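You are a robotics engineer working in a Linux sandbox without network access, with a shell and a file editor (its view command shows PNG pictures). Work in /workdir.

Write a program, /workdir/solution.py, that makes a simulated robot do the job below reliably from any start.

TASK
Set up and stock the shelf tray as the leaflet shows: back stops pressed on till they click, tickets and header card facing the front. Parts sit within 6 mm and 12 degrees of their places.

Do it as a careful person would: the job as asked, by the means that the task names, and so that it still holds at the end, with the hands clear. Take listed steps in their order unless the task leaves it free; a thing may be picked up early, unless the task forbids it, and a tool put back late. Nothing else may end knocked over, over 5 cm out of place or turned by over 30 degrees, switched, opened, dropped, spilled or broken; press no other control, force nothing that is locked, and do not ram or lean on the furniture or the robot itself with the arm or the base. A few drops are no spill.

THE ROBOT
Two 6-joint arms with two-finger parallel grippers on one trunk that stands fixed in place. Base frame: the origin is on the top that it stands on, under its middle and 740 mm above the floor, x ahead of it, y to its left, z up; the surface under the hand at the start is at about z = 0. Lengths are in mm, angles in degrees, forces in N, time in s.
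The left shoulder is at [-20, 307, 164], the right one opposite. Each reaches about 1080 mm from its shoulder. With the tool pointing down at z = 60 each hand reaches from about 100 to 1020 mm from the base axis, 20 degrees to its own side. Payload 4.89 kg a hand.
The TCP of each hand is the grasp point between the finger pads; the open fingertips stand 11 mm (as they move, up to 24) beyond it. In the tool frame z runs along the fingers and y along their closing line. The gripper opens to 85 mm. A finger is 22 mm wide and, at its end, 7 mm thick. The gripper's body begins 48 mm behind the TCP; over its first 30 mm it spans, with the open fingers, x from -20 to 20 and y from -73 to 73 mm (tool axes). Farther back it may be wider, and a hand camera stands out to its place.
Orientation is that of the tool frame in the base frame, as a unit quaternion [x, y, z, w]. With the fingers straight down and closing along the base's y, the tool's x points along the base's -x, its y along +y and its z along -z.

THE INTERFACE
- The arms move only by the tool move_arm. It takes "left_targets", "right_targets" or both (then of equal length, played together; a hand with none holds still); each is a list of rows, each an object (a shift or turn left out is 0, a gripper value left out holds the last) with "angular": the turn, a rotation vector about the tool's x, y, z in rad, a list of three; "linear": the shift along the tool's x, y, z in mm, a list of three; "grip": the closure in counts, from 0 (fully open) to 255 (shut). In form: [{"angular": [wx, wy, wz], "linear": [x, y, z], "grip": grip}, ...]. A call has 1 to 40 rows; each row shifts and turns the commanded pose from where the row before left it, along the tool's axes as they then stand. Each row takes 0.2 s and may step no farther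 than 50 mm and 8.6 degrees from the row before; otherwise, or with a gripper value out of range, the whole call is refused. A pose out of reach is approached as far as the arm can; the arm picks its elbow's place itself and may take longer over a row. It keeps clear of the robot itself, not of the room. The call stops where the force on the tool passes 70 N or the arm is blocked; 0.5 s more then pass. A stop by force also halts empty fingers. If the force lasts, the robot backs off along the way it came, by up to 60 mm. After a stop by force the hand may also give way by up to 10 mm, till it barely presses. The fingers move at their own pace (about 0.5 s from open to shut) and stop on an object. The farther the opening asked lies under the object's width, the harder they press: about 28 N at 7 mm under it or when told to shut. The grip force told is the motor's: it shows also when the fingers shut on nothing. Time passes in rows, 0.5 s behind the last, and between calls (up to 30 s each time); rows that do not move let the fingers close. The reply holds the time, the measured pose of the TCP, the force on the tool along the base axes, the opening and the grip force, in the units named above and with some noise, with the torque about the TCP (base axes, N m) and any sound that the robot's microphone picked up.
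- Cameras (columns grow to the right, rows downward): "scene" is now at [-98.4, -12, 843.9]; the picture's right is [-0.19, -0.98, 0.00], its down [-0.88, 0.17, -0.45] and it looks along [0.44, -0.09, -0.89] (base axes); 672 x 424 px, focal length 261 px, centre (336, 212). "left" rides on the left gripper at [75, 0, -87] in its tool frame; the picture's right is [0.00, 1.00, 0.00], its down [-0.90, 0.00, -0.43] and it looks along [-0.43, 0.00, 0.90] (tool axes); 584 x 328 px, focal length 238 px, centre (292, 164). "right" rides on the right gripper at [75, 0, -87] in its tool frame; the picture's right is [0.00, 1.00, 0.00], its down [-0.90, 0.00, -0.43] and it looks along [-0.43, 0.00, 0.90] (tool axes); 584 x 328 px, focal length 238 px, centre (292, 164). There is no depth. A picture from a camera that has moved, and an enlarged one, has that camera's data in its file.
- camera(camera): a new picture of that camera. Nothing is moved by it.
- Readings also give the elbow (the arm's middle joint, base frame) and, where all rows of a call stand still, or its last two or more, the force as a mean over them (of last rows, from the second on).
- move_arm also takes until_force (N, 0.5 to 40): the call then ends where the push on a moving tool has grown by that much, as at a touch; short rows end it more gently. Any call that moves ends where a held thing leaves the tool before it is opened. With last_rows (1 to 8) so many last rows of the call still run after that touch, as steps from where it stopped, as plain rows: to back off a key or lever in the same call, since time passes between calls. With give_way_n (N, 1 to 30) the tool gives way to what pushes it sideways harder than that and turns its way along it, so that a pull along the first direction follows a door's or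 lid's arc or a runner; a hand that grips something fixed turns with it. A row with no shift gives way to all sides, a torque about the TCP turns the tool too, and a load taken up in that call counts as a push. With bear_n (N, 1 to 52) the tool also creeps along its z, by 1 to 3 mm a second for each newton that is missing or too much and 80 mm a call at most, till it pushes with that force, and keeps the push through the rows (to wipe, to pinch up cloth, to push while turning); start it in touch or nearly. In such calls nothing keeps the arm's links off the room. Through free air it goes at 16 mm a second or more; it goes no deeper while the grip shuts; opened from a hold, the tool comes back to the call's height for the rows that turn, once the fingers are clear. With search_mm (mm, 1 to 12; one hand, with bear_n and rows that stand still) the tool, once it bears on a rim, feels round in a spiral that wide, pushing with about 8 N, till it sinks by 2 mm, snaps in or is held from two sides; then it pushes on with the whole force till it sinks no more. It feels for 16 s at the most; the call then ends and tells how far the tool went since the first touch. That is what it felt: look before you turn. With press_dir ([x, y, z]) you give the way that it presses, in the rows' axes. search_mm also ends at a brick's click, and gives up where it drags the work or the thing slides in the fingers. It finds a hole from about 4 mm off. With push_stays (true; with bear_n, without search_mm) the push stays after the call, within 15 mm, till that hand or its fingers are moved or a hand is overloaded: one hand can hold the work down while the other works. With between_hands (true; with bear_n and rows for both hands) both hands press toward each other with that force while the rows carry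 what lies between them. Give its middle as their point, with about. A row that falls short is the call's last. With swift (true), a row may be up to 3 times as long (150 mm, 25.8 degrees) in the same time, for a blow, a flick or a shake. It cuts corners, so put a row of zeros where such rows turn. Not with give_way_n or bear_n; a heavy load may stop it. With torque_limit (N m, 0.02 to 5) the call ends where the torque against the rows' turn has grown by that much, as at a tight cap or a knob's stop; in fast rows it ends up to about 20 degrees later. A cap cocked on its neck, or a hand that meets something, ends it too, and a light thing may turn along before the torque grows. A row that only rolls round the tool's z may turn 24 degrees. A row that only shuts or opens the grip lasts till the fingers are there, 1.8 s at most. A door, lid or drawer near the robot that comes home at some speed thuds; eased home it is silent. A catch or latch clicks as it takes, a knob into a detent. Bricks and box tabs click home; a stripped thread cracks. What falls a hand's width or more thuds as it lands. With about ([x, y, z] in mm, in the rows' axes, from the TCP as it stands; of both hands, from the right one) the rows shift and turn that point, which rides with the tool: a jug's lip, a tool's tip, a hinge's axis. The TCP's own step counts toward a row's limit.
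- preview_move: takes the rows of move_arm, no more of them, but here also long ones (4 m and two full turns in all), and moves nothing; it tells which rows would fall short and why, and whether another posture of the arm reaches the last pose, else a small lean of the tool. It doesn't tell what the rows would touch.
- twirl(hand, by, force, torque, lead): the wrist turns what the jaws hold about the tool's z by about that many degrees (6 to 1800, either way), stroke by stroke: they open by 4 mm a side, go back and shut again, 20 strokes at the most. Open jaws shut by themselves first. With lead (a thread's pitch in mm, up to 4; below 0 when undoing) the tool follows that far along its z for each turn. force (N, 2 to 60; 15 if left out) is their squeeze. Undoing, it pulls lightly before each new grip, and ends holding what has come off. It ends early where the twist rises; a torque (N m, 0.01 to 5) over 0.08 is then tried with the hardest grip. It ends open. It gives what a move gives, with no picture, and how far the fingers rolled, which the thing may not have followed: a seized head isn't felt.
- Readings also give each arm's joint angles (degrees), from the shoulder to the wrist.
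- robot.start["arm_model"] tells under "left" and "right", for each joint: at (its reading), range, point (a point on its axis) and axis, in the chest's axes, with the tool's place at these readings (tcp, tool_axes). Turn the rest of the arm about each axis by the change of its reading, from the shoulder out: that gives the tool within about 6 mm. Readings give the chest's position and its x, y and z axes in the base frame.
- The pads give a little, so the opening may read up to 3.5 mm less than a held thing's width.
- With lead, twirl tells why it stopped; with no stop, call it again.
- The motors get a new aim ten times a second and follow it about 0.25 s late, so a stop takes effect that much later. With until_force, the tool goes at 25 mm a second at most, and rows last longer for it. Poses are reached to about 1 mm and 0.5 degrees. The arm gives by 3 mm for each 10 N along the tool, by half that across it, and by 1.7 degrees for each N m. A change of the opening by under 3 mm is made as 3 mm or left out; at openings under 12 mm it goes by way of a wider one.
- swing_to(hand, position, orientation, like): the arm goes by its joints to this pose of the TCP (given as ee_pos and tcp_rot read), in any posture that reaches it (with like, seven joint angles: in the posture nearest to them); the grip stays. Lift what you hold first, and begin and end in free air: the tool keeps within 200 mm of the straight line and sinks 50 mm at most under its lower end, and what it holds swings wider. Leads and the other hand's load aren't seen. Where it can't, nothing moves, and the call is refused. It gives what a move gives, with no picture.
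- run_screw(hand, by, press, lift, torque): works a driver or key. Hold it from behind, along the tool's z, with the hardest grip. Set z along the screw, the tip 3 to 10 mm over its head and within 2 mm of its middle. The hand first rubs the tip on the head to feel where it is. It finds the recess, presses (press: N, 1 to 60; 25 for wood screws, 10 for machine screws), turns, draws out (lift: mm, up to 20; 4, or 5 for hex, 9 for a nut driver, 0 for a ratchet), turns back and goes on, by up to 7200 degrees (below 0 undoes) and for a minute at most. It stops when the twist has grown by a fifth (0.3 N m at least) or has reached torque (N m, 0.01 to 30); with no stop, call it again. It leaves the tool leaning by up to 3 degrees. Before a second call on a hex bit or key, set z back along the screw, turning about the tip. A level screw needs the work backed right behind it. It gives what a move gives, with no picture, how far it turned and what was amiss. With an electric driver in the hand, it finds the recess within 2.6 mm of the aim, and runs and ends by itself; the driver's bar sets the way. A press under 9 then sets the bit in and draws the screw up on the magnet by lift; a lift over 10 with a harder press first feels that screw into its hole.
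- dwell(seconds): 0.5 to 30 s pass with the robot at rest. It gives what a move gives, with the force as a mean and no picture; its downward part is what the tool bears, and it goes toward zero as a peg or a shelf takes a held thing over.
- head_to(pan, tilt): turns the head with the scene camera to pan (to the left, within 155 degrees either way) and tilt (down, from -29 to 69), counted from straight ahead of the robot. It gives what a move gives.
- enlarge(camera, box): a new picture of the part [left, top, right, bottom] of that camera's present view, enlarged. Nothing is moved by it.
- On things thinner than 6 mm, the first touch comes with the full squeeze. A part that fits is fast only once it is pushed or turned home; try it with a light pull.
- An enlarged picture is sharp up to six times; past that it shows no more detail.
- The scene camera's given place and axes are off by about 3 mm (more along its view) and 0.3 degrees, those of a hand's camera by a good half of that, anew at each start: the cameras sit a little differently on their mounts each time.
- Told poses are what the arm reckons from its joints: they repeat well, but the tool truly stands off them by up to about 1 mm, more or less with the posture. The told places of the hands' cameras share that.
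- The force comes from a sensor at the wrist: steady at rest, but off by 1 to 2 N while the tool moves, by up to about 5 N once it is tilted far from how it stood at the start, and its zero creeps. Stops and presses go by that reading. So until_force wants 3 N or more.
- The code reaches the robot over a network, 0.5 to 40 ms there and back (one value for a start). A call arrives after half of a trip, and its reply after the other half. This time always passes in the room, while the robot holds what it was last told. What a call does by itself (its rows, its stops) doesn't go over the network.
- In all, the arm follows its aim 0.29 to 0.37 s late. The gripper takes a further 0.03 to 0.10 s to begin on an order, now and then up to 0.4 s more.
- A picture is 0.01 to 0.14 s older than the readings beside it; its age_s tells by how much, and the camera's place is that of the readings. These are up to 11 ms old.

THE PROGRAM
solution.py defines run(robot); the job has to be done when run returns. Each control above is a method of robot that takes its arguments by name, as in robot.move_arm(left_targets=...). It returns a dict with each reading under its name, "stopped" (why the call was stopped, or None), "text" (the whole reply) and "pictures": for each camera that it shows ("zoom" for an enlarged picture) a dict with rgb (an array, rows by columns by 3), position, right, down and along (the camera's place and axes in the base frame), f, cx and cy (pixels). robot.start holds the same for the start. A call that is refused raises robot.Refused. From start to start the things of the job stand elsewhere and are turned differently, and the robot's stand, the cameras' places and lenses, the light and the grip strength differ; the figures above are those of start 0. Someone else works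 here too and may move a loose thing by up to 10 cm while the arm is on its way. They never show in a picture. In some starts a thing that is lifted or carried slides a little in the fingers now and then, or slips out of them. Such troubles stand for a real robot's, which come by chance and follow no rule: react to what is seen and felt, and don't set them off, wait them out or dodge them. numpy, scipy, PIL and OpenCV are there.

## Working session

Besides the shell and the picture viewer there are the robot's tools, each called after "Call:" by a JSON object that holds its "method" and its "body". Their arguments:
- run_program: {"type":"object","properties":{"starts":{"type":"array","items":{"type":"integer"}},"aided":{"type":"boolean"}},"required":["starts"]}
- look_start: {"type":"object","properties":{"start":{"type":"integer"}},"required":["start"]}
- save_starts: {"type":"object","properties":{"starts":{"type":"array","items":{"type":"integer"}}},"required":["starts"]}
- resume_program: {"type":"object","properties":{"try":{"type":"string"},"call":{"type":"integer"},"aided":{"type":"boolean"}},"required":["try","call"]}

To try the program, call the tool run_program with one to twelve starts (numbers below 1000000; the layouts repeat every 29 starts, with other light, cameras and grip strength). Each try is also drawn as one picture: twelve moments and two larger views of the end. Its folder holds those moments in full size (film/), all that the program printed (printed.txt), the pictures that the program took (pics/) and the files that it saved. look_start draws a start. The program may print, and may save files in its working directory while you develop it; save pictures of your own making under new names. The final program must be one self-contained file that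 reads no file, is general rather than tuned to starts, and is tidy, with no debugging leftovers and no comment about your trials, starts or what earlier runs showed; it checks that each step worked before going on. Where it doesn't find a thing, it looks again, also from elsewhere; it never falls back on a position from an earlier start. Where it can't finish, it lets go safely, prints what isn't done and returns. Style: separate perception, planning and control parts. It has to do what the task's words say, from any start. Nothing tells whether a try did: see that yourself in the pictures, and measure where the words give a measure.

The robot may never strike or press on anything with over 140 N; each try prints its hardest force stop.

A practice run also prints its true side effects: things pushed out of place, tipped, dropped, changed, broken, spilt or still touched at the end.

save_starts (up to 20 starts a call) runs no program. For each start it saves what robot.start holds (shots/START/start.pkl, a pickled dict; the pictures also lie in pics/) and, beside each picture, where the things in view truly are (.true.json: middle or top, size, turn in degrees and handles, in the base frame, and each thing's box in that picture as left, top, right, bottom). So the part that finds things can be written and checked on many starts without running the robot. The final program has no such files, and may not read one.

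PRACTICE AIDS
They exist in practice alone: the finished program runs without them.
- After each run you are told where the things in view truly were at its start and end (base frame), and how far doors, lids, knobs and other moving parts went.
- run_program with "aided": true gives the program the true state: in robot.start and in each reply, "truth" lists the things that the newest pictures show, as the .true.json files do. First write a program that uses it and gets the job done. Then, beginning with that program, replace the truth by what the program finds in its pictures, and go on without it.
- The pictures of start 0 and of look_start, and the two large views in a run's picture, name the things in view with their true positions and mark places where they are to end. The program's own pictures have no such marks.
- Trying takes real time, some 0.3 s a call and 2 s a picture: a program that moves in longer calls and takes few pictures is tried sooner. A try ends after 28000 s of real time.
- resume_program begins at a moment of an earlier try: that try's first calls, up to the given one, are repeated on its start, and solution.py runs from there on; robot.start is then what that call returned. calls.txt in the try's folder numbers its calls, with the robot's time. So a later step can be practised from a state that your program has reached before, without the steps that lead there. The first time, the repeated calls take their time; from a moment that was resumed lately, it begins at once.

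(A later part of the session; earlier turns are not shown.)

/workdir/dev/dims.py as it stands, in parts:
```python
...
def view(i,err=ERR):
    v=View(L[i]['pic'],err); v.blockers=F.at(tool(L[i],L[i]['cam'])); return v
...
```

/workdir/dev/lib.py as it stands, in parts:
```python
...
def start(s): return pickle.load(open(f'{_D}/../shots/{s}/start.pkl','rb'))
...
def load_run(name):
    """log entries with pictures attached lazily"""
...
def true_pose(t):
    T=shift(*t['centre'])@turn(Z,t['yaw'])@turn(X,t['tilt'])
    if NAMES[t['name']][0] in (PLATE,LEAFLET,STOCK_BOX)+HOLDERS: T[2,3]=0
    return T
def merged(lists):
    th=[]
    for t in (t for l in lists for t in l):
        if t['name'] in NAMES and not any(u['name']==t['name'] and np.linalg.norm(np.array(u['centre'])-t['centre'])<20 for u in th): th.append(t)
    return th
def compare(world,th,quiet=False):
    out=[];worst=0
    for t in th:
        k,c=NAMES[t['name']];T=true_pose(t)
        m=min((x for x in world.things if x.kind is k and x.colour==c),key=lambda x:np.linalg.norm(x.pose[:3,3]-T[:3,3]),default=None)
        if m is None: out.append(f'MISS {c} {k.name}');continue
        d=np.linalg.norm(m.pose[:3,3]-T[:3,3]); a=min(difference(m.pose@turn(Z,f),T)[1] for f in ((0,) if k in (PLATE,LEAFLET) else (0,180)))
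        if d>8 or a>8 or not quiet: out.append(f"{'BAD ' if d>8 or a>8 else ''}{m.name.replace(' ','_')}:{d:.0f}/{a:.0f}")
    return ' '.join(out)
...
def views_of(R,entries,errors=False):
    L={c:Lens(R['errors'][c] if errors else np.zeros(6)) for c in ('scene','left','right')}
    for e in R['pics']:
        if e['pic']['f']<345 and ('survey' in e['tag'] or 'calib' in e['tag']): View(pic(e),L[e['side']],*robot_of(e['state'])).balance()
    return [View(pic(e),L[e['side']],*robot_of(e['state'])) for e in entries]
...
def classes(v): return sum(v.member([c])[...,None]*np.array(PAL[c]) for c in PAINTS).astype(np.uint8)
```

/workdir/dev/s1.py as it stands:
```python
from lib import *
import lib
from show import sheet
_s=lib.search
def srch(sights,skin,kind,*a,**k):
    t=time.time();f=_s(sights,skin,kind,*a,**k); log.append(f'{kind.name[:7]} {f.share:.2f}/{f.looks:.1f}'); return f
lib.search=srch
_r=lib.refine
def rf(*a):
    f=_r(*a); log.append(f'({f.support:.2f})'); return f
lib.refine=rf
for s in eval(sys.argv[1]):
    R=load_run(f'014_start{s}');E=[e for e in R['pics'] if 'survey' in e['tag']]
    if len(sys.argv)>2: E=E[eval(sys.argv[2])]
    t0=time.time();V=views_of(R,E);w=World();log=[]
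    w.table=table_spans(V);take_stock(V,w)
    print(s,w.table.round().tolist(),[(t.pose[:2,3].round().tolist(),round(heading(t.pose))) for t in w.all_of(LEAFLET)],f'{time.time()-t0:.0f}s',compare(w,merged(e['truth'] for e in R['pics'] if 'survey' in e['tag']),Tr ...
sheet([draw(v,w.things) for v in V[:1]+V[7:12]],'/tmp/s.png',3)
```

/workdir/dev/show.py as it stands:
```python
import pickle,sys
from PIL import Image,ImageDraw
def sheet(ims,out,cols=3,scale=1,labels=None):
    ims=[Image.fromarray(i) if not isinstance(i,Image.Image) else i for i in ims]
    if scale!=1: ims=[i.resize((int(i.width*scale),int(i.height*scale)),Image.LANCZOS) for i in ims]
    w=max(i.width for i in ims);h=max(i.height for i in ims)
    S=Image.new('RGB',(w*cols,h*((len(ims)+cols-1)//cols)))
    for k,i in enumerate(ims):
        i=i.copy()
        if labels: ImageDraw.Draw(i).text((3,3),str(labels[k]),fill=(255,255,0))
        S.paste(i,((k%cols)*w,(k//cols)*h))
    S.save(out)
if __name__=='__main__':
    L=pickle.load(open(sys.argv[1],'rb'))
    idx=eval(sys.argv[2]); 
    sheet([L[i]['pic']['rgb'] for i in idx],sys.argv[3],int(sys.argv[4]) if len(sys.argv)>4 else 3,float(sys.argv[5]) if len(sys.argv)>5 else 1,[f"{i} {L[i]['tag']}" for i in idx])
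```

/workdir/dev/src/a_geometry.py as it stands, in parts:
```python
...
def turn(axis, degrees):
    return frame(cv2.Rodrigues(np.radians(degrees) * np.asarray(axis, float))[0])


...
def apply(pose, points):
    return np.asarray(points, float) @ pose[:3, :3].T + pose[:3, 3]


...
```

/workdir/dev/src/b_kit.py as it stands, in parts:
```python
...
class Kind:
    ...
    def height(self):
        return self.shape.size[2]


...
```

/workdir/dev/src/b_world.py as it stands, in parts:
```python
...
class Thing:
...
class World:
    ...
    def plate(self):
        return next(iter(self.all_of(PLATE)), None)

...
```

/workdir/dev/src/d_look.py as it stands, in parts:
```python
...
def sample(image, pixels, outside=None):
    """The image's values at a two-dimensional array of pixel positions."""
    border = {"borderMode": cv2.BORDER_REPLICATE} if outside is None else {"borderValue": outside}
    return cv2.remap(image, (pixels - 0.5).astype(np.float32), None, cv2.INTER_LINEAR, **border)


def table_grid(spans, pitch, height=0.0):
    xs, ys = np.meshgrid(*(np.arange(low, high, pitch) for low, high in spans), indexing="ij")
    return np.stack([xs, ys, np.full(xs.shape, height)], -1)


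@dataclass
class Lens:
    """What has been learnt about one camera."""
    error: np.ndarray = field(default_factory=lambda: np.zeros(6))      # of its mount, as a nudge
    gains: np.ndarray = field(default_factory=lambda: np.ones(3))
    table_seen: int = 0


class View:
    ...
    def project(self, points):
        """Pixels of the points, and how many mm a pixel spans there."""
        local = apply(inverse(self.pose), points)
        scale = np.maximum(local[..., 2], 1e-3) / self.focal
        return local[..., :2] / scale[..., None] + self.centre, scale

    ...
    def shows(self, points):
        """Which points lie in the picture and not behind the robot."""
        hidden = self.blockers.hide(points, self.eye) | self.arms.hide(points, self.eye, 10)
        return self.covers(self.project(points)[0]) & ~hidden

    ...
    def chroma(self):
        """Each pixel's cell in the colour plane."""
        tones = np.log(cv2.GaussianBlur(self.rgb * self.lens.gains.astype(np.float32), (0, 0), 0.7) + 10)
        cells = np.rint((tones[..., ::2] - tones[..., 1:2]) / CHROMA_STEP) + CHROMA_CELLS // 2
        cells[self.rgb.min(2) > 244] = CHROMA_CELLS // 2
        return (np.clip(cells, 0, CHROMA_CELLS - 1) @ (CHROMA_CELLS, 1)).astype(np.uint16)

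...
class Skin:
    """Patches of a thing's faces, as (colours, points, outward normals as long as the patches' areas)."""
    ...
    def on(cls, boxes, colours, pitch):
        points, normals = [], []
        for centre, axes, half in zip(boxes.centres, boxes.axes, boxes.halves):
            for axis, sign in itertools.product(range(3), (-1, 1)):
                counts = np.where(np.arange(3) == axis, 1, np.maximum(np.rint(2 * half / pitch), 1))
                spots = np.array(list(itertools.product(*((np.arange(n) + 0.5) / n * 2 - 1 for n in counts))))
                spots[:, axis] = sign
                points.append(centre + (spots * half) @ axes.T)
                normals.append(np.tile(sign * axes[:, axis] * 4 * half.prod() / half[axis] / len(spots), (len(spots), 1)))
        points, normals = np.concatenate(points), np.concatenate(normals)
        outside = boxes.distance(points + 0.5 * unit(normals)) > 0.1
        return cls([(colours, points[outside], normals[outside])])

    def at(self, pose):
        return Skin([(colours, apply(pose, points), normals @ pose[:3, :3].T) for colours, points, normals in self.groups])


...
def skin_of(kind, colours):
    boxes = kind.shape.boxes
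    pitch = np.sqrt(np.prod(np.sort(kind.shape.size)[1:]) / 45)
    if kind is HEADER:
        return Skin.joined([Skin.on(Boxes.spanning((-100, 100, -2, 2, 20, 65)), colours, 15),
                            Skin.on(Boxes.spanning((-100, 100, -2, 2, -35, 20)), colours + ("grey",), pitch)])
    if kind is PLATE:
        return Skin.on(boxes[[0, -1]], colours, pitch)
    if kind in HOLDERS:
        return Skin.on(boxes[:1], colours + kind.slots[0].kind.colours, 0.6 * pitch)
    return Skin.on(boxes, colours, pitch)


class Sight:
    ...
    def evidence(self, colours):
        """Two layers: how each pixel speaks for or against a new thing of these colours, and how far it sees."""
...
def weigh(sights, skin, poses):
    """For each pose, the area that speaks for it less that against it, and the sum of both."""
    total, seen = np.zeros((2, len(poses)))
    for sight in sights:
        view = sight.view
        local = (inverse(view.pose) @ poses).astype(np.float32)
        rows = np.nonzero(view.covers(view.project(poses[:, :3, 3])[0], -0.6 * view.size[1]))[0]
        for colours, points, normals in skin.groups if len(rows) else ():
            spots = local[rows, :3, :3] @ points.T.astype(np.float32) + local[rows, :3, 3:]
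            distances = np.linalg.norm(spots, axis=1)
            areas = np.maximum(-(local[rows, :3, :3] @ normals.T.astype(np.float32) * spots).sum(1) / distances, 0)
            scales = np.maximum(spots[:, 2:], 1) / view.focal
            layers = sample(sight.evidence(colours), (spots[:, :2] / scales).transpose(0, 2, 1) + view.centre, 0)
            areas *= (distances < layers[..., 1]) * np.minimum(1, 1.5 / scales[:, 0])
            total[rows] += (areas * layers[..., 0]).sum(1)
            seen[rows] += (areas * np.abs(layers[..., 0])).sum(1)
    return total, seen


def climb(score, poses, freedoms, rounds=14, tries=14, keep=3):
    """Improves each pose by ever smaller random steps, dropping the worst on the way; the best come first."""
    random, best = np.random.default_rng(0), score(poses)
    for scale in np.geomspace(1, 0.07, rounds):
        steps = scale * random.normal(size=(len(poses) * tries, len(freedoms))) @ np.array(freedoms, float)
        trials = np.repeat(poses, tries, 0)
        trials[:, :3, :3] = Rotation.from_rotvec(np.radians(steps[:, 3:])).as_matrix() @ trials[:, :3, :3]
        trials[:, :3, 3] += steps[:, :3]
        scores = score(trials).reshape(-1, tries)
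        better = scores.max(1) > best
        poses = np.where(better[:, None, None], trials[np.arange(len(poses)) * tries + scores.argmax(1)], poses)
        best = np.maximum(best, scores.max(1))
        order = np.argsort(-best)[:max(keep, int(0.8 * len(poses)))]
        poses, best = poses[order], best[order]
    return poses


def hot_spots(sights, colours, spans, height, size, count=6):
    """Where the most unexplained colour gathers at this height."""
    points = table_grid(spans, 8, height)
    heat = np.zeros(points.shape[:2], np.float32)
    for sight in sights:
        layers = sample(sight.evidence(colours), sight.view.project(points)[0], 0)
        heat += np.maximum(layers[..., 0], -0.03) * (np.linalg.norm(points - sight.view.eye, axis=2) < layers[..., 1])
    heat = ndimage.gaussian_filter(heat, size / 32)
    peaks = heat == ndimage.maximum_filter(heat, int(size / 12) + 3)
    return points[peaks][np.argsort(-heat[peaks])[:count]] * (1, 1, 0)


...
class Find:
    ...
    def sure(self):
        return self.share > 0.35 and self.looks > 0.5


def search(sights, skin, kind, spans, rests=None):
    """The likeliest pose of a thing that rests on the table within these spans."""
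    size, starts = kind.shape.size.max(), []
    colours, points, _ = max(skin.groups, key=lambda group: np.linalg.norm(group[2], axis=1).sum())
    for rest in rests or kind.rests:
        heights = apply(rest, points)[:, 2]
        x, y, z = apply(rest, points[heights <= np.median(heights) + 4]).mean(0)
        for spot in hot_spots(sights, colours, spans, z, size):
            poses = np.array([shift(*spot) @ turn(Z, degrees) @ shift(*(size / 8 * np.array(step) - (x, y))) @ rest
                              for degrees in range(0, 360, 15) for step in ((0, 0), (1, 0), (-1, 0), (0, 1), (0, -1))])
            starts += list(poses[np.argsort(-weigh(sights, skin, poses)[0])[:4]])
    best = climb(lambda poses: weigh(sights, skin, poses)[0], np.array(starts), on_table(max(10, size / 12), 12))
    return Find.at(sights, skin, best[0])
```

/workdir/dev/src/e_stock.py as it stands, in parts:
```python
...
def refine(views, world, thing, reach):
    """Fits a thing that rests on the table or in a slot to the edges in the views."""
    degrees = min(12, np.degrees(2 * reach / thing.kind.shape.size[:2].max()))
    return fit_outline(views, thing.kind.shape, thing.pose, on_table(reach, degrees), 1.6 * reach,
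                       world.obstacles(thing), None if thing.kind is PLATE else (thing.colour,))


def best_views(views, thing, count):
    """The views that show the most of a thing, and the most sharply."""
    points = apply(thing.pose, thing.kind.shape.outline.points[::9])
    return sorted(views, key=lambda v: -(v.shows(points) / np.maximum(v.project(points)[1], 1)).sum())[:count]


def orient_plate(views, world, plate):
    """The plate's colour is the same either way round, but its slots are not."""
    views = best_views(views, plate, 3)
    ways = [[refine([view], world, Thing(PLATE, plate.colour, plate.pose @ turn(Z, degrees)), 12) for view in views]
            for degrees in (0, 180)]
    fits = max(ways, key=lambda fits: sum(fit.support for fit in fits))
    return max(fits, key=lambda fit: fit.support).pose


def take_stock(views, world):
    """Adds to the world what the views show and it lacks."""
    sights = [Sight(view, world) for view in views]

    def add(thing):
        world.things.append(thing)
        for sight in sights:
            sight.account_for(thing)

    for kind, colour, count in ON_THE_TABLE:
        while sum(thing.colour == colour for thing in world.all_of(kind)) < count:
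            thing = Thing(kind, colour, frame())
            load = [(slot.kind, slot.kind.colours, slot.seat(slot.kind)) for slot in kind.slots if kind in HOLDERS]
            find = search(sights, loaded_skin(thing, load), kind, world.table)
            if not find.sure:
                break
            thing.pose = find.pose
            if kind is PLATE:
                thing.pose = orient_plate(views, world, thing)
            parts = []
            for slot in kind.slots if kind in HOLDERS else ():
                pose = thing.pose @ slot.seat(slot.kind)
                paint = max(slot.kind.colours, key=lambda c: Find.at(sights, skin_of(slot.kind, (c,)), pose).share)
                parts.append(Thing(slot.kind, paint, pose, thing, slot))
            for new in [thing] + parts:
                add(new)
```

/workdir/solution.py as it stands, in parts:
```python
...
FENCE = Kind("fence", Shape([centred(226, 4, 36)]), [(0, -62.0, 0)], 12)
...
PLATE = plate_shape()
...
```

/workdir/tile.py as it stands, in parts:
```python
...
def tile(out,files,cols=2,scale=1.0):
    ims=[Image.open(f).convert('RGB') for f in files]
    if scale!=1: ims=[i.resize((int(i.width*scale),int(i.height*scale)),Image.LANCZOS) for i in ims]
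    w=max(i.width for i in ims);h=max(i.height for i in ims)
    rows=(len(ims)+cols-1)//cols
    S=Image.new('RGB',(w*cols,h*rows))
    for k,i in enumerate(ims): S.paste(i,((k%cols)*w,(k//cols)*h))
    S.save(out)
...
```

```bash
cd /workdir/dev && python3 - <<'EOF'
p='src/d_look.py'
s=open(p).read()
i=s.index('def hot_spots(');j=s.index('@dataclass\nclass Find')
s=s[:i]+'''def hot_spots(sights, colours, spans, height, size, count=14):
    """Where the most unexplained colour gathers at this height."""
    points = table_grid(spans, 8, height)
    heat = np.zeros(points.shape[:2], np.float32)
    for sight in sights:
        layers = sample(sight.evidence(colours), sight.view.project(points)[0], 0)
        heat += np.maximum(layers[..., 0], -0.03) * (np.linalg.norm(points - sight.view.eye, axis=2) < layers[..., 1])
    heat, points, spots = ndimage.gaussian_filter(heat, size / 50).ravel(), points.reshape(-1, 3) * (1, 1, 0), []
    for _ in range(count):
        spots.append(points[np.argmax(heat)])
        heat[np.linalg.norm(points - spots[-1], axis=1) < max(size / 3.5, 35)] = -99
    return spots


'''+s[j:]
s=s.replace("starts += list(poses[np.argsort(-weigh(sights, skin, poses)[0])[:4]])\n    best = climb(lambda poses: weigh(sights, skin, poses)[0], np.array(starts),",
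"scores = weigh(sights, skin, poses)[0]\n            starts += [(scores[i], poses[i]) for i in np.argsort(-scores)[:3]]\n    starts = np.array([pose for _, pose in sorted(starts, key=lambda start: -start[0])[:24]])\n    best = climb(lambda poses: weigh(sights, skin, poses)[0], starts,")
open(p,'w').write(s)
p='src/e_stock.py'
s=open(p).read()
i=s.index('def orient_plate');j=s.index('def take_stock')
s=s[:i]+'''def orient_plate(views, world, plate):
    """The plate's outline is the same either way round, but only one way do its dark slots fit."""
    def brightness(view, fit):
        rims = apply(fit.pose, [apply(slot.floor, (x, y, slot.rim)) for slot in PLATE.slots if slot.kind is FENCE
                                for x in range(-100, 101, 5) for y in (-4, 4)])
        return sample(view.tones, view.project(rims)[0][None]).mean()

    views = best_views(views, plate, 3)
    ways = [[refine([view], world, Thing(PLATE, plate.colour, plate.pose @ turn(Z, degrees)), 12) for view in views]
            for degrees in (0, 180)]
    print([[round(float(brightness(v,f)),2) for v,f in zip(views,fits)] for fits in ways])
    fits = max(ways, key=lambda fits: sum(fit.support - brightness(view, fit) for view, fit in zip(views, fits)))
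    return max(fits, key=lambda fit: fit.support).pose


'''+s[j:]
open(p,'w').write(s)
EOF
python3 s1.py 2,3,5,10,17,8,26,12
```

```text
[[4.81, 5.23, 4.68], [4.81, 4.67, 4.73]]
2 [[-50.0, 815.0], [-755.0, 650.0]] [([637.0, 20.0], -94)] 25s BAD plate:9/0 BAD green_ticket:8/3 BAD red_carton:6/10
     leaflet 1.00/2.6 stock b 0.94/1.0 stock b 0.90/0.7 plate 1.00/9.6 (0.64) (0.69) (0.64) (0.82) (0.79) (0.77) header  0.78/3.8 carton 0.89/1.8 carton 0.88/3.9 carton 0.90/6.2 divider 0.89/7.3 fence h 0.60/4.9 ticket  0.44/4.1 back st 0.89/5.4 back st 0.91/5.2 back st 0.89/4.6
[[4.99, 4.98, 4.6], [4.78, 4.56, 4.29]]
3 [[-55.0, 815.0], [-805.0, 605.0]] [([641.0, -66.0], -93)] 27s BAD red_carton:34/117 BAD red_carton:31/115
     leaflet 1.00/2.9 stock b 0.96/1.1 stock b 0.93/0.6 plate 0.99/10.2 (0.61) (0.66) (0.71) (0.80) (0.79) (0.75) header  0.87/4.3 carton 0.87/2.1 carton 0.85/2.2 carton 0.52/3.8 divider 0.87/7.1 fence h 0.83/5.6 ticket  0.65/3.4 back st 0.98/6.7 back st 0.93/6.2 back st 0.95/6.0
[[4.79, 4.83, 4.69], [5.08, 5.27, 4.87]]
5 [[-60.0, 795.0], [-605.0, 800.0]] [([655.0, 208.0], -94)] 25s BAD header_card:8/0
     leaflet 1.00/2.1 stock b 0.92/0.9 stock b 0.94/0.8 plate 1.00/8.9 (0.71) (0.72) (0.75) (0.56) (0.56) (0.69) header  0.90/3.1 carton 0.99/4.4 carton 0.97/5.0 carton 0.97/5.2 divider 0.84/5.1 fence h 0.86/5.8 ticket  0.91/4.1 back st 0.97/5.3 back st 0.96/3.3 back st 1.00/1.9
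[[4.78, 4.44, 4.7], [5.18, 5.08, 4.95]]
10 [[-105.0, 755.0], [-705.0, 705.0]] [([598.0, -25.0], -86)] 24s BAD green_carton:8/4 BAD green_carton:35/2
     leaflet 1.00/3.0 stock b 0.93/1.2 stock b 0.89/1.0 plate 1.00/8.3 (0.71) (0.79) (0.74) (0.59) (0.67) (0.62) header  0.83/4.4 carton 0.98/1.8 carton 0.72/1.6 carton 0.98/6.0 divider 0.83/4.3 fence h 0.86/5.5 ticket  0.61/5.3 back st 1.00/7.5 back st 1.00/5.9 back st 0.96/4.9
[[4.53, 4.74, 4.74], [5.12, 4.95, 5.07]]
17 [[-65.0, 795.0], [-705.0, 700.0]] [([647.0, 52.0], -94)] 24s BAD back_stop:4/168
     leaflet 0.95/2.2 stock b 0.96/1.1 stock b 0.91/0.9 plate 1.00/8.8 (0.77) (0.79) (0.77) (0.64) (0.69) (0.68) header  0.91/4.9 carton 0.94/2.8 carton 0.96/3.3 carton 0.99/5.7 divider 0.92/6.8 fence h 0.83/5.5 ticket  0.77/5.1 back st 0.95/4.6 back st 0.97/4.1 back st 0.94/4.2
[[5.05, 5.12, 4.88], [4.79, 4.96, 4.77]]
8 [[-60.0, 810.0], [-510.0, 905.0]] [([643.0, 147.0], -93)] 29s 
     leaflet 0.99/2.6 stock b 0.94/0.9 stock b 0.93/0.6 plate 0.99/9.8 (0.65) (0.62) (0.65) (0.77) (0.81) (0.76) header  0.82/5.2 carton 0.97/2.5 carton 0.88/3.3 carton 0.99/5.3 divider 0.90/4.7 fence h 0.82/6.3 ticket  0.86/6.7 back st 1.00/3.1 back st 1.00/2.1 back st 1.00/1.9
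[[4.69, 4.76, 4.68], [5.27, 5.28, 5.25]]
26 [[-60.0, 805.0], [-505.0, 905.0]] [([621.0, 287.0], -90)] 27s BAD plate:8/0 BAD purple_ticket:8/1
     leaflet 1.00/3.0 stock b 0.88/1.0 stock b 0.96/0.4 plate 0.99/9.2 (0.59) (0.66) (0.62) (0.51) (0.49) (0.57) header  0.83/5.1 carton 0.94/4.8 carton 0.91/5.6 carton 0.96/4.2 divider 0.85/4.6 fence h 0.83/7.1 ticket  0.86/7.4 back st 0.98/4.5 back st 1.00/2.6 back st 1.00/1.7
[[4.55, 4.61, 4.59], [4.83, 4.91, 4.85]]
12 [[-65.0, 800.0], [-905.0, 510.0]] [([641.0, -110.0], -92)] 26s BAD plate:9/0
     leaflet 0.98/3.5 stock b 0.96/1.1 stock b 0.90/0.5 plate 0.99/10.3 (0.75) (0.78) (0.76) (0.62) (0.62) (0.65) header  0.89/3.6 carton 0.87/2.6 carton 0.95/1.3 carton 0.97/2.2 divider 0.80/6.8 fence h 0.80/8.0 ticket  0.72/1.9 back st 0.98/6.2 back st 0.95/5.5 back st 0.88/4.5
```

View /tmp/s.png

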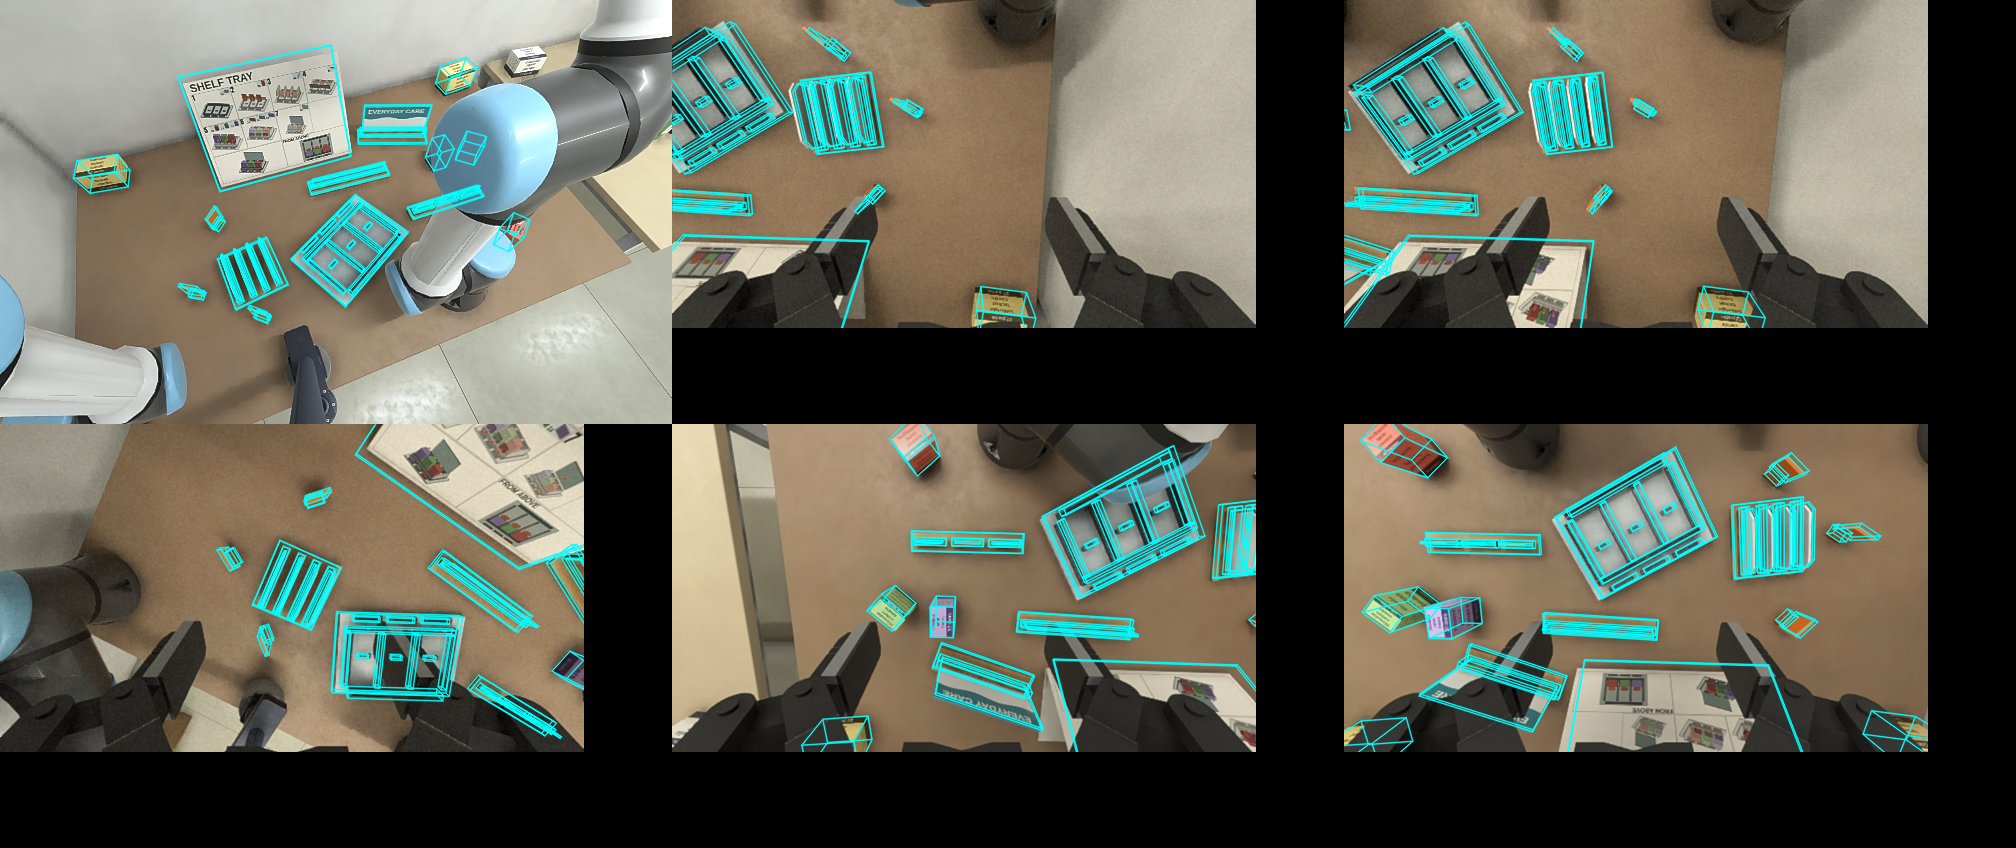

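```bash
cd /workdir/dev && python3 - <<'EOF'
p='src/d_look.py'
s=open(p).read()
old=s[s.index("                counts = np.where(np.arange(3)"):s.index("        points, normals = np.concatenate(points)")]
new='''                marks = [np.linspace(1 - h, h - 1, max(2, round(2 * h / pitch) + 1)) if h > 4 else [0.0] for h in half]
                marks[axis] = [sign * half[axis]]
                spots = np.array(list(itertools.product(*marks)))
                points.append(centre + spots @ axes.T)
                normals.append(np.tile(sign * axes[:, axis] * 4 * half.prod() / half[axis] / len(spots), (len(spots), 1)))
'''
s=s.replace(old,new)
s=s.replace('''    def at(self, pose):
        return Skin(''','''    def thinned(self):
        """About a third of the patches."""
        rows = [np.random.default_rng(0).random(len(group[1])) < 0.35 for group in self.groups]
        return Skin([(colours, points[r], normals[r]) for (colours, points, normals), r in zip(self.groups, rows)])

    def at(self, pose):
        return Skin(''')
s=s.replace("size, starts = kind.shape.size.max(), []","size, starts, rough = kind.shape.size.max(), [], skin.thinned()")
s=s.replace("        for spot in hot_spots(sights, colours, spans, z, size):","        turns = range(0, 180 if rest[2, 2] > 0.9 and kind is not LEAFLET else 360, 15)\n        for spot in hot_spots(sights, colours, spans, z, size):")
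s=s.replace("for degrees in range(0, 360, 15) for step","for degrees in turns for step")
s=s.replace("scores = weigh(sights, skin, poses)[0]\n            starts","scores = weigh(sights, rough, poses)[0]\n            starts")
s=s.replace("np.sqrt(np.prod(np.sort(kind.shape.size)[1:]) / 45)","np.sqrt(np.prod(np.sort(kind.shape.size)[1:]) / 30)")
s=s.replace("kind.slots[0].kind.colours, 0.6 * pitch)","kind.slots[0].kind.colours, 0.8 * pitch)")
s=s.replace("rounds=14, tries=14","rounds=18, tries=12").replace("np.geomspace(1, 0.07, rounds)","np.geomspace(1, 0.04, rounds)")
open(p,'w').write(s)
p='src/e_stock.py'
s=open(p).read()
s=s.replace("turn(Z, degrees)), 12) for view","turn(Z, degrees)), 6) for view")
s=s.replace("    print([[round(float(brightness(v,f)),2) for v,f in zip(views,fits)] for fits in ways])\n","")
open(p,'w').write(s)
EOF
sed -i 's/if d>8 or a>8 or not quiet/if d>5 or a>5 or not quiet/' lib.py; python3 s1.py 2,3,5,10,17,8,26,12
```

```text
2 [[-50.0, 815.0], [-755.0, 650.0]] [([661.0, 16.0], -95)] 19s BAD plate:9/0 BAD divider:9/0 BAD divider:9/0 BAD divider:9/0 BAD divider:9/0 fence:5/0 BAD header_card:10/1 BAD green_carton:12/11 MISS green ticket MISS red ticket back_stop:7/0 back_stop:7/3 back_stop:6/3 BAD divider_holder:8/0 MISS purple ticket
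     leaflet 0.92/2.3 stock b 0.81/1.0 stock b 0.79/0.7 plate 0.83/9.8 (0.61) (0.68) (0.64) (0.82) (0.79) (0.77) header  0.63/3.8 carton 0.82/1.6 carton 0.70/3.5 carton 0.80/5.9 divider 0.79/7.2 fence h 0.54/5.1 ticket  0.21/3.9 back st 0.78/4.8 back st 0.80/4.6 back st 0.71/4.2
3 [[-55.0, 815.0], [-805.0, 605.0]] [([662.0, -55.0], -91)] 16s plate:6/0 divider:6/0 divider:6/0 divider:6/0 divider:7/0 header_card:6/1 BAD green_carton:10/4 BAD red_carton:30/118 back_stop:5/2 back_stop:5/0 BAD red_carton:23/113
     leaflet 0.97/2.7 stock b 0.81/1.1 stock b 0.86/0.6 plate 0.93/10.1 (0.66) (0.62) (0.65) (0.79) (0.80) (0.79) header  0.79/4.0 carton 0.80/1.8 carton 0.65/2.1 carton 0.48/3.3 divider 0.71/6.8 fence h 0.68/5.4 ticket  0.38/3.6 back st 0.85/6.3 back st 0.84/5.9 back st 0.83/5.4
5 [[-60.0, 795.0], [-605.0, 800.0]] [([676.0, 201.0], -94)] 15s BAD fence:11/0 purple_ticket:7/0 green_carton:1/7 green_ticket:7/0 red_ticket:7/0 back_stop:7/0
     leaflet 0.98/1.9 stock b 0.76/0.9 stock b 0.87/0.8 plate 0.83/8.7 (0.54) (0.69) (0.62) (0.71) (0.75) (0.75) header  0.79/2.8 carton 0.83/4.1 carton 0.71/4.6 carton 0.90/4.9 divider 0.75/4.9 fence h 0.71/5.8 ticket  0.67/4.1 back st 0.91/4.7 back st 0.83/3.3 back st 0.91/1.4
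10 [[-105.0, 755.0], [-705.0, 705.0]] [([632.0, -32.0], -89)] 15s green_ticket:5/1 BAD green_carton:33/4
     leaflet 0.99/2.5 stock b 0.80/1.1 stock b 0.80/1.0 plate 0.95/8.1 (0.71) (0.79) (0.74) (0.59) (0.62) (0.64) header  0.72/4.2 carton 0.91/1.8 carton 0.61/1.5 carton 0.87/5.9 divider 0.77/4.2 fence h 0.72/5.1 ticket  0.44/5.2 back st 0.93/7.2 back st 0.92/5.7 back st 0.94/4.6
17 [[-65.0, 795.0], [-705.0, 700.0]] [([679.0, 72.0], -95)] 15s header_card:5/1 BAD purple_carton:9/6 purple_ticket:6/0 BAD green_carton:8/3 green_ticket:6/0 red_ticket:6/0
     leaflet 0.99/1.9 stock b 0.86/1.0 stock b 0.87/0.8 plate 0.87/9.0 (0.77) (0.78) (0.79) (0.64) (0.57) (0.69) header  0.82/4.6 carton 0.79/2.6 carton 0.71/3.0 carton 0.87/5.4 divider 0.83/6.5 fence h 0.78/5.2 ticket  0.47/5.3 back st 0.93/4.4 back st 0.89/3.8 back st 0.88/3.3
8 [[-60.0, 810.0], [-510.0, 905.0]] [([664.0, 132.0], -93)] 16s header_card:6/1 purple_ticket:5/0
     leaflet 0.91/2.2 stock b 0.88/0.9 stock b 0.87/0.5 plate 0.94/9.2 (0.65) (0.66) (0.60) (0.78) (0.77) (0.81) header  0.76/5.1 carton 0.86/2.4 carton 0.75/3.0 carton 0.89/5.0 divider 0.88/4.5 fence h 0.76/6.3 ticket  0.65/6.6 back st 0.98/2.9 back st 0.98/1.8 back st 0.97/1.6
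26 [[-60.0, 805.0], [-505.0, 905.0]] [([654.0, 289.0], -94)] 16s plate:8/0 fence:8/0 BAD header_card:9/1 purple_carton:7/1 purple_ticket:8/0 green_carton:8/2 green_ticket:8/0 red_ticket:8/0 back_stop:6/2 BAD back_stop:1/168
     leaflet 0.94/2.7 stock b 0.79/0.9 stock b 0.88/0.3 plate 0.87/8.7 (0.71) (0.70) (0.75) (0.58) (0.56) (0.62) header  0.74/4.9 carton 0.79/4.5 carton 0.78/5.1 carton 0.87/3.7 divider 0.78/4.4 fence h 0.77/7.0 ticket  0.70/6.8 back st 0.90/4.2 back st 0.79/2.7 back st 0.94/1.3
12 [[-65.0, 800.0], [-905.0, 510.0]] [([672.0, -122.0], -93)] 15s BAD plate:11/0 divider:8/0 divider:8/0 divider:8/0 divider:7/0 fence:7/0 header_card:6/1 MISS purple ticket MISS green ticket BAD red_carton:4/72 MISS red ticket back_stop:6/2 back_stop:7/1
     leaflet 0.98/3.1 stock b 0.81/1.1 stock b 0.83/0.5 plate 0.86/10.2 (0.64) (0.62) (0.65) (0.61) (0.64) (0.62) header  0.76/3.4 carton 0.84/2.4 carton 0.90/1.1 carton 0.74/2.0 divider 0.67/6.4 fence h 0.69/7.3 ticket  0.31/2.1 back st 0.82/5.8 back st 0.83/4.9 back st 0.74/3.8
```

```bash
cd /workdir/dev && python3 - <<'EOF'
p='src/d_look.py'
s=open(p).read()
s=s.replace("marks = [np.linspace(1 - h, h - 1, max(2, round(2 * h / pitch) + 1)) if h > 4 else [0.0] for h in half]",
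 "marks = [np.linspace(-1, 1, max(2, round(2 * h / pitch) + 1)) * max(h - 4, 0.87 * h) if h > 4 else [0.0]\n                         for h in half]")
s=s.replace('''    """What has been learnt about one camera."""
''','''    """What has been learnt about one camera."""
    trust: float = 1.0
''')
s=s.replace("np.minimum(1, 1.5 / scales[:, 0])","np.minimum(1, 2.5 / scales[:, 0]) * view.lens.trust")
s=s.replace("self.share > 0.35 and self.looks > 0.5","self.share > 0.35 and self.looks > 0.12")
open(p,'w').write(s)
p='lib.py'
s=open(p).read()
s=s.replace("Lens(R['errors'][c] if errors else np.zeros(6))","Lens(0.25 if c=='scene' else 1.0,R['errors'][c] if errors else np.zeros(6))")
open(p,'w').write(s)
p='src/e_stock.py'
s=open(p).read()
s=s.replace("key=lambda v: -(v.shows(points) / np.maximum(v.project(points)[1], 1)).sum())[:count]","key=lambda view: -view.lens.trust * (\n        view.shows(points) / np.maximum(view.project(points)[1], 1)).sum())[:count]")
open(p,'w').write(s)
EOF
python3 s1.py 2,3,5,10,17,8,26,12; echo; python3 s1.py 2,3,5,10,17,8,26,12 'slice(0,7)' | grep -v '^    '
```

```text
2 [[-50.0, 815.0], [-755.0, 650.0]] [([475.0, -77.0], -24)] 13s BAD fence:217/7 MISS green ticket MISS red ticket back_stop:5/2 MISS purple ticket
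     leaflet 0.49/3.2 stock b 0.90/0.3 stock b 0.82/0.2 plate 0.93/4.1 (0.67) (0.70) (0.67) (0.79) (0.80) (0.76) header  0.73/3.1 carton 0.86/2.1 carton 0.83/3.4 carton 0.93/4.6 divider 0.82/3.9 fence h 0.87/1.7 ticket  0.23/3.7 back st 0.85/3.4 back st 0.87/3.1 back st 0.77/3.4
3 [[-55.0, 815.0], [-805.0, 605.0]] [([661.0, -54.0], -90)] 13s BAD red_carton:32/90 BAD red_carton:31/90
     leaflet 0.99/1.8 stock b 0.93/0.3 stock b 0.88/0.2 plate 0.98/9.0 (0.71) (0.70) (0.68) (0.81) (0.82) (0.81) header  0.80/3.2 carton 0.87/2.4 carton 0.89/2.2 carton 0.45/3.9 divider 0.78/6.0 fence h 0.81/5.6 ticket  0.42/3.0 back st 0.94/4.6 back st 0.92/4.7 back st 0.92/3.7
5 [[-60.0, 795.0], [-605.0, 800.0]] [([671.0, 203.0], -93)] 9s 
     leaflet 0.97/1.2 stock b 0.92/0.2 stock b 0.86/0.3 plate 0.96/9.1 (0.75) (0.76) (0.79) (0.69) (0.63) (0.69) header  0.85/1.4 carton 0.98/3.1 carton 0.93/3.3 carton 0.98/4.2 divider 0.86/5.3 fence h 0.79/5.3 ticket  0.85/3.5 back st 0.93/3.8 back st 0.95/2.9 back st 0.95/2.0
10 [[-105.0, 755.0], [-705.0, 705.0]] [([617.0, -27.0], -85)] 10s purple_carton:4/7 MISS green carton MISS green carton
     leaflet 0.98/1.9 stock b 0.90/0.5 stock b 0.87/0.4 plate 0.99/8.8 (0.68) (0.63) (0.67) (0.79) (0.73) (0.82) header  0.78/3.8 carton 0.96/1.1 carton 0.27/0.8 carton 0.95/4.7 divider 0.88/4.1 fence h 0.85/5.8 ticket  0.42/4.4 back st 0.99/7.0 back st 0.99/6.2 back st 0.98/5.6
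17 [[-65.0, 795.0], [-705.0, 700.0]] [([668.0, 73.0], -95)] 9s purple_carton:8/2
     leaflet 0.97/1.3 stock b 0.93/0.3 stock b 0.85/0.3 plate 1.00/9.2 (0.79) (0.77) (0.74) (0.69) (0.69) (0.67) header  0.88/3.6 carton 0.92/3.1 carton 0.89/2.6 carton 0.98/4.4 divider 0.93/6.1 fence h 0.87/5.6 ticket  0.52/4.3 back st 0.98/5.5 back st 0.96/3.5 back st 0.94/3.4
8 [[-60.0, 810.0], [-510.0, 905.0]] [([660.0, 129.0], -94)] 11s 
     leaflet 0.97/1.5 stock b 0.89/0.3 stock b 0.91/0.2 plate 0.99/8.4 (0.71) (0.67) (0.68) (0.77) (0.78) (0.82) header  0.78/4.3 carton 0.94/1.7 carton 0.84/2.3 carton 0.96/4.6 divider 0.94/4.4 fence h 0.76/5.7 ticket  0.86/5.5 back st 1.00/4.1 back st 0.99/2.5 back st 0.98/2.2
26 [[-60.0, 805.0], [-505.0, 905.0]] [([643.0, 280.0], -88)] 11s red_carton:2/5
     leaflet 0.98/1.7 stock b 0.83/0.3 stock b 0.92/0.1 plate 0.98/7.7 (0.71) (0.84) (0.84) (0.60) (0.73) (0.75) header  0.74/3.7 carton 0.87/3.3 carton 0.85/4.2 carton 0.94/3.7 divider 0.91/4.6 fence h 0.75/5.6 ticket  0.77/5.3 back st 0.97/4.3 back st 1.00/3.6 back st 0.96/1.8
12 [[-65.0, 800.0], [-905.0, 510.0]] [([658.0, -126.0], -92)] 9s header_card:5/1 BAD red_carton:7/82
     leaflet 0.95/2.2 stock b 0.93/0.3 stock b 0.85/0.2 plate 0.95/8.7 (0.77) (0.78) (0.75) (0.68) (0.69) (0.68) header  0.80/2.4 carton 0.95/2.9 carton 0.95/1.6 carton 0.86/2.3 divider 0.70/6.0 fence h 0.72/5.9 ticket  0.57/2.1 back st 0.89/4.0 back st 0.86/3.8 back st 0.69/2.8

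2 [[-50.0, 815.0], [-750.0, 650.0]] [([687.0, 19.0], -90)] 6s BAD plate:9/0 BAD divider:9/0 BAD divider:9/0 BAD divider:10/0 BAD divider:10/0 BAD fence:11/0 BAD header_card:10/0 BAD green_carton:9/1 BAD green_ticket:10/1 BAD red_carton:11/4 BAD red_ticket:10/1 BAD back_stop:10/1 BAD back_stop:12/3 BAD back_stop:10/4 BAD divider_holder:9/0 BAD purple_ticket:11/1 MISS purple carton
3 [[-55.0, 815.0], [-800.0, 600.0]] [([680.0, -64.0], -94)] 5s plate:6/0 divider:7/0 divider:6/0 divider:7/0 BAD divider:8/0 BAD fence:9/0 header_card:7/1 MISS purple carton MISS green carton green_ticket:5/1 BAD red_carton:35/118 back_stop:7/0 BAD back_stop:9/4 BAD back_stop:9/1 BAD red_carton:32/113
5 [[-60.0, 795.0], [-605.0, 795.0]] [([686.0, 205.0], -91)] 6s header_card:6/0 purple_ticket:8/1 BAD green_ticket:8/1 red_ticket:8/1 BAD back_stop:133/26 BAD back_stop:11/168
10 [[-105.0, 755.0], [-700.0, 695.0]] [([555.0, -81.0], -89)] 5s BAD fence:271/81 purple_carton:8/0 purple_ticket:5/1 BAD green_carton:26/90 green_ticket:6/1 red_ticket:6/1 back_stop:5/2 BAD green_carton:50/90
17 [[-65.0, 795.0], [-705.0, 690.0]] [([678.0, 69.0], -94)] 5s plate:6/0 divider:8/0 divider:7/0 divider:8/0 divider:8/0 fence:7/0 header_card:7/0 MISS purple carton purple_ticket:7/0 green_carton:6/1 green_ticket:6/0 red_ticket:6/0 BAD back_stop:7/168 back_stop:6/2 back_stop:8/5
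8 [[-60.0, 810.0], [-500.0, 905.0]] [([364.0, 149.0], -30)] 5s BAD plate:422/156 BAD divider:275/77 BAD divider:291/77 BAD divider:309/77 BAD divider:331/77 BAD fence:377/66 header_card:6/0 purple_carton:6/0 purple_ticket:7/0 green_ticket:5/0 red_ticket:5/0 MISS orange back stop MISS orange back stop MISS orange back stop
26 [[-60.0, 805.0], [-495.0, 910.0]] [([664.0, 280.0], -91)] 5s plate:7/0 BAD divider:9/0 BAD divider:9/0 BAD divider:8/0 BAD divider:8/0 BAD fence:10/0 header_card:6/1 BAD purple_carton:9/2 purple_ticket:7/0 BAD green_carton:34/90 green_ticket:6/0 red_carton:8/1 red_ticket:7/0 BAD back_stop:199/102 BAD back_stop:8/0 BAD back_stop:281/82
12 [[-65.0, 800.0], [-890.0, 510.0]] [([674.0, -127.0], -95)] 6s BAD plate:9/0 divider:6/0 divider:6/0 divider:6/0 divider:6/0 BAD fence:9/0 BAD header_card:9/1 MISS purple carton MISS purple ticket MISS green carton MISS green ticket MISS red carton MISS red ticket back_stop:7/1 back_stop:8/1 back_stop:6/4
```

```bash
cd /workdir/dev && cat > s2.py <<'EOF'
from lib import *
from show import sheet
ims=[]
for s in (2,3,10):
    R=load_run(f'014_start{s}');E=[e for e in R['pics'] if 'survey' in e['tag']]
    t=[t for t in merged(e['truth'] for e in E) if t['name']=='red price ticket'][0]
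    k=0
    for v in views_of(R,E[::-1]):
        p,sc=v.project(np.array(t['centre']))
        if v.shows(np.array([t['centre']],float))[0] and k<3:
            k+=1;h=int(150/sc); 
            for im in (np.clip(v.rgb*v.lens.gains,0,255).astype(np.uint8),classes(v)):
                ims.append(Image.fromarray(im).crop((int(p[0]-h),int(p[1]-h*.7),int(p[0]+h),int(p[1]+h*.7))).resize((300,210)))
sheet(ims,'/tmp/s.png',6)
EOF
python3 s2.py
```

```text
(no output)
```

View /tmp/s.png

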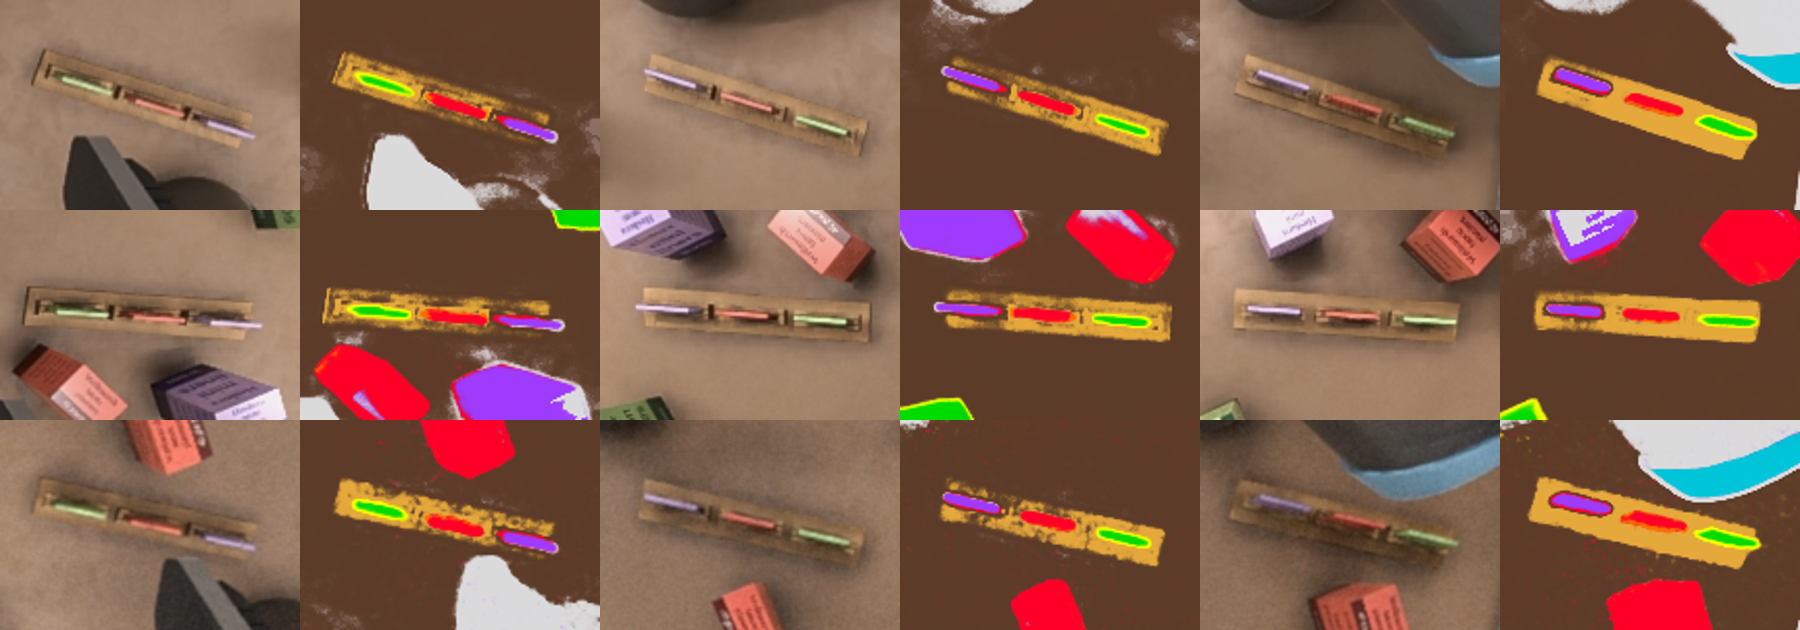

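```bash
cd /workdir/dev && cat > c3.py <<'EOF'
from lib import *
import collections
D=collections.defaultdict(list)
for s in (2,3,5,8,10,12,17,26):
    R=load_run(f'014_start{s}');E=[e for e in R['pics'] if 'survey' in e['tag']]
    t=[t for t in merged(e['truth'] for e in E) if t['name']=='red price ticket'][0]; T=true_pose(t);T[2,3]=0
    for v in views_of(R,[e for e in E if e['side']!='scene'],True):
        for name,ys,z in (('wood',(-14,14),8),('table',(-32,32),0)):
            P=apply(T,[(x,y,z) for x in range(-105,106,5) for y in ys]);P=P[v.shows(P)]
            if len(P):
                c,r=v.project(P)[0].astype(int).T;k=v.chroma[r,c].astype(int);D[name].append(np.stack([k//256-128,k%256-128],1)*.01)
for n,v in D.items():
    v=np.concatenate(v);print(n)
    for lo in np.arange(.10,.34,.03):
        m=(v[:,0]>=lo-1e-6)&(v[:,0]<lo+.03-1e-6)
        if m.sum()>20: print(f'  a {lo:.2f} n{m.sum()}',np.percentile(v[m,1],(5,25,50,75,95)).round(2))
EOF
python3 c3.py
```

```text
wood
  a 0.19 n131 [-0.33 -0.28 -0.26 -0.23  0.19]
  a 0.22 n1219 [-0.32 -0.3  -0.28 -0.27 -0.25]
  a 0.25 n1267 [-0.36 -0.33 -0.31 -0.29 -0.27]
  a 0.28 n342 [-0.4  -0.38 -0.36 -0.35 -0.31]
  a 0.31 n32 [-0.41 -0.4  -0.37 -0.33 -0.28]
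table
  a 0.16 n431 [-0.17 -0.16 -0.15 -0.14 -0.13]
  a 0.19 n1827 [-0.2  -0.18 -0.17 -0.16 -0.15]
  a 0.22 n764 [-0.23 -0.21 -0.2  -0.19 -0.17]
```

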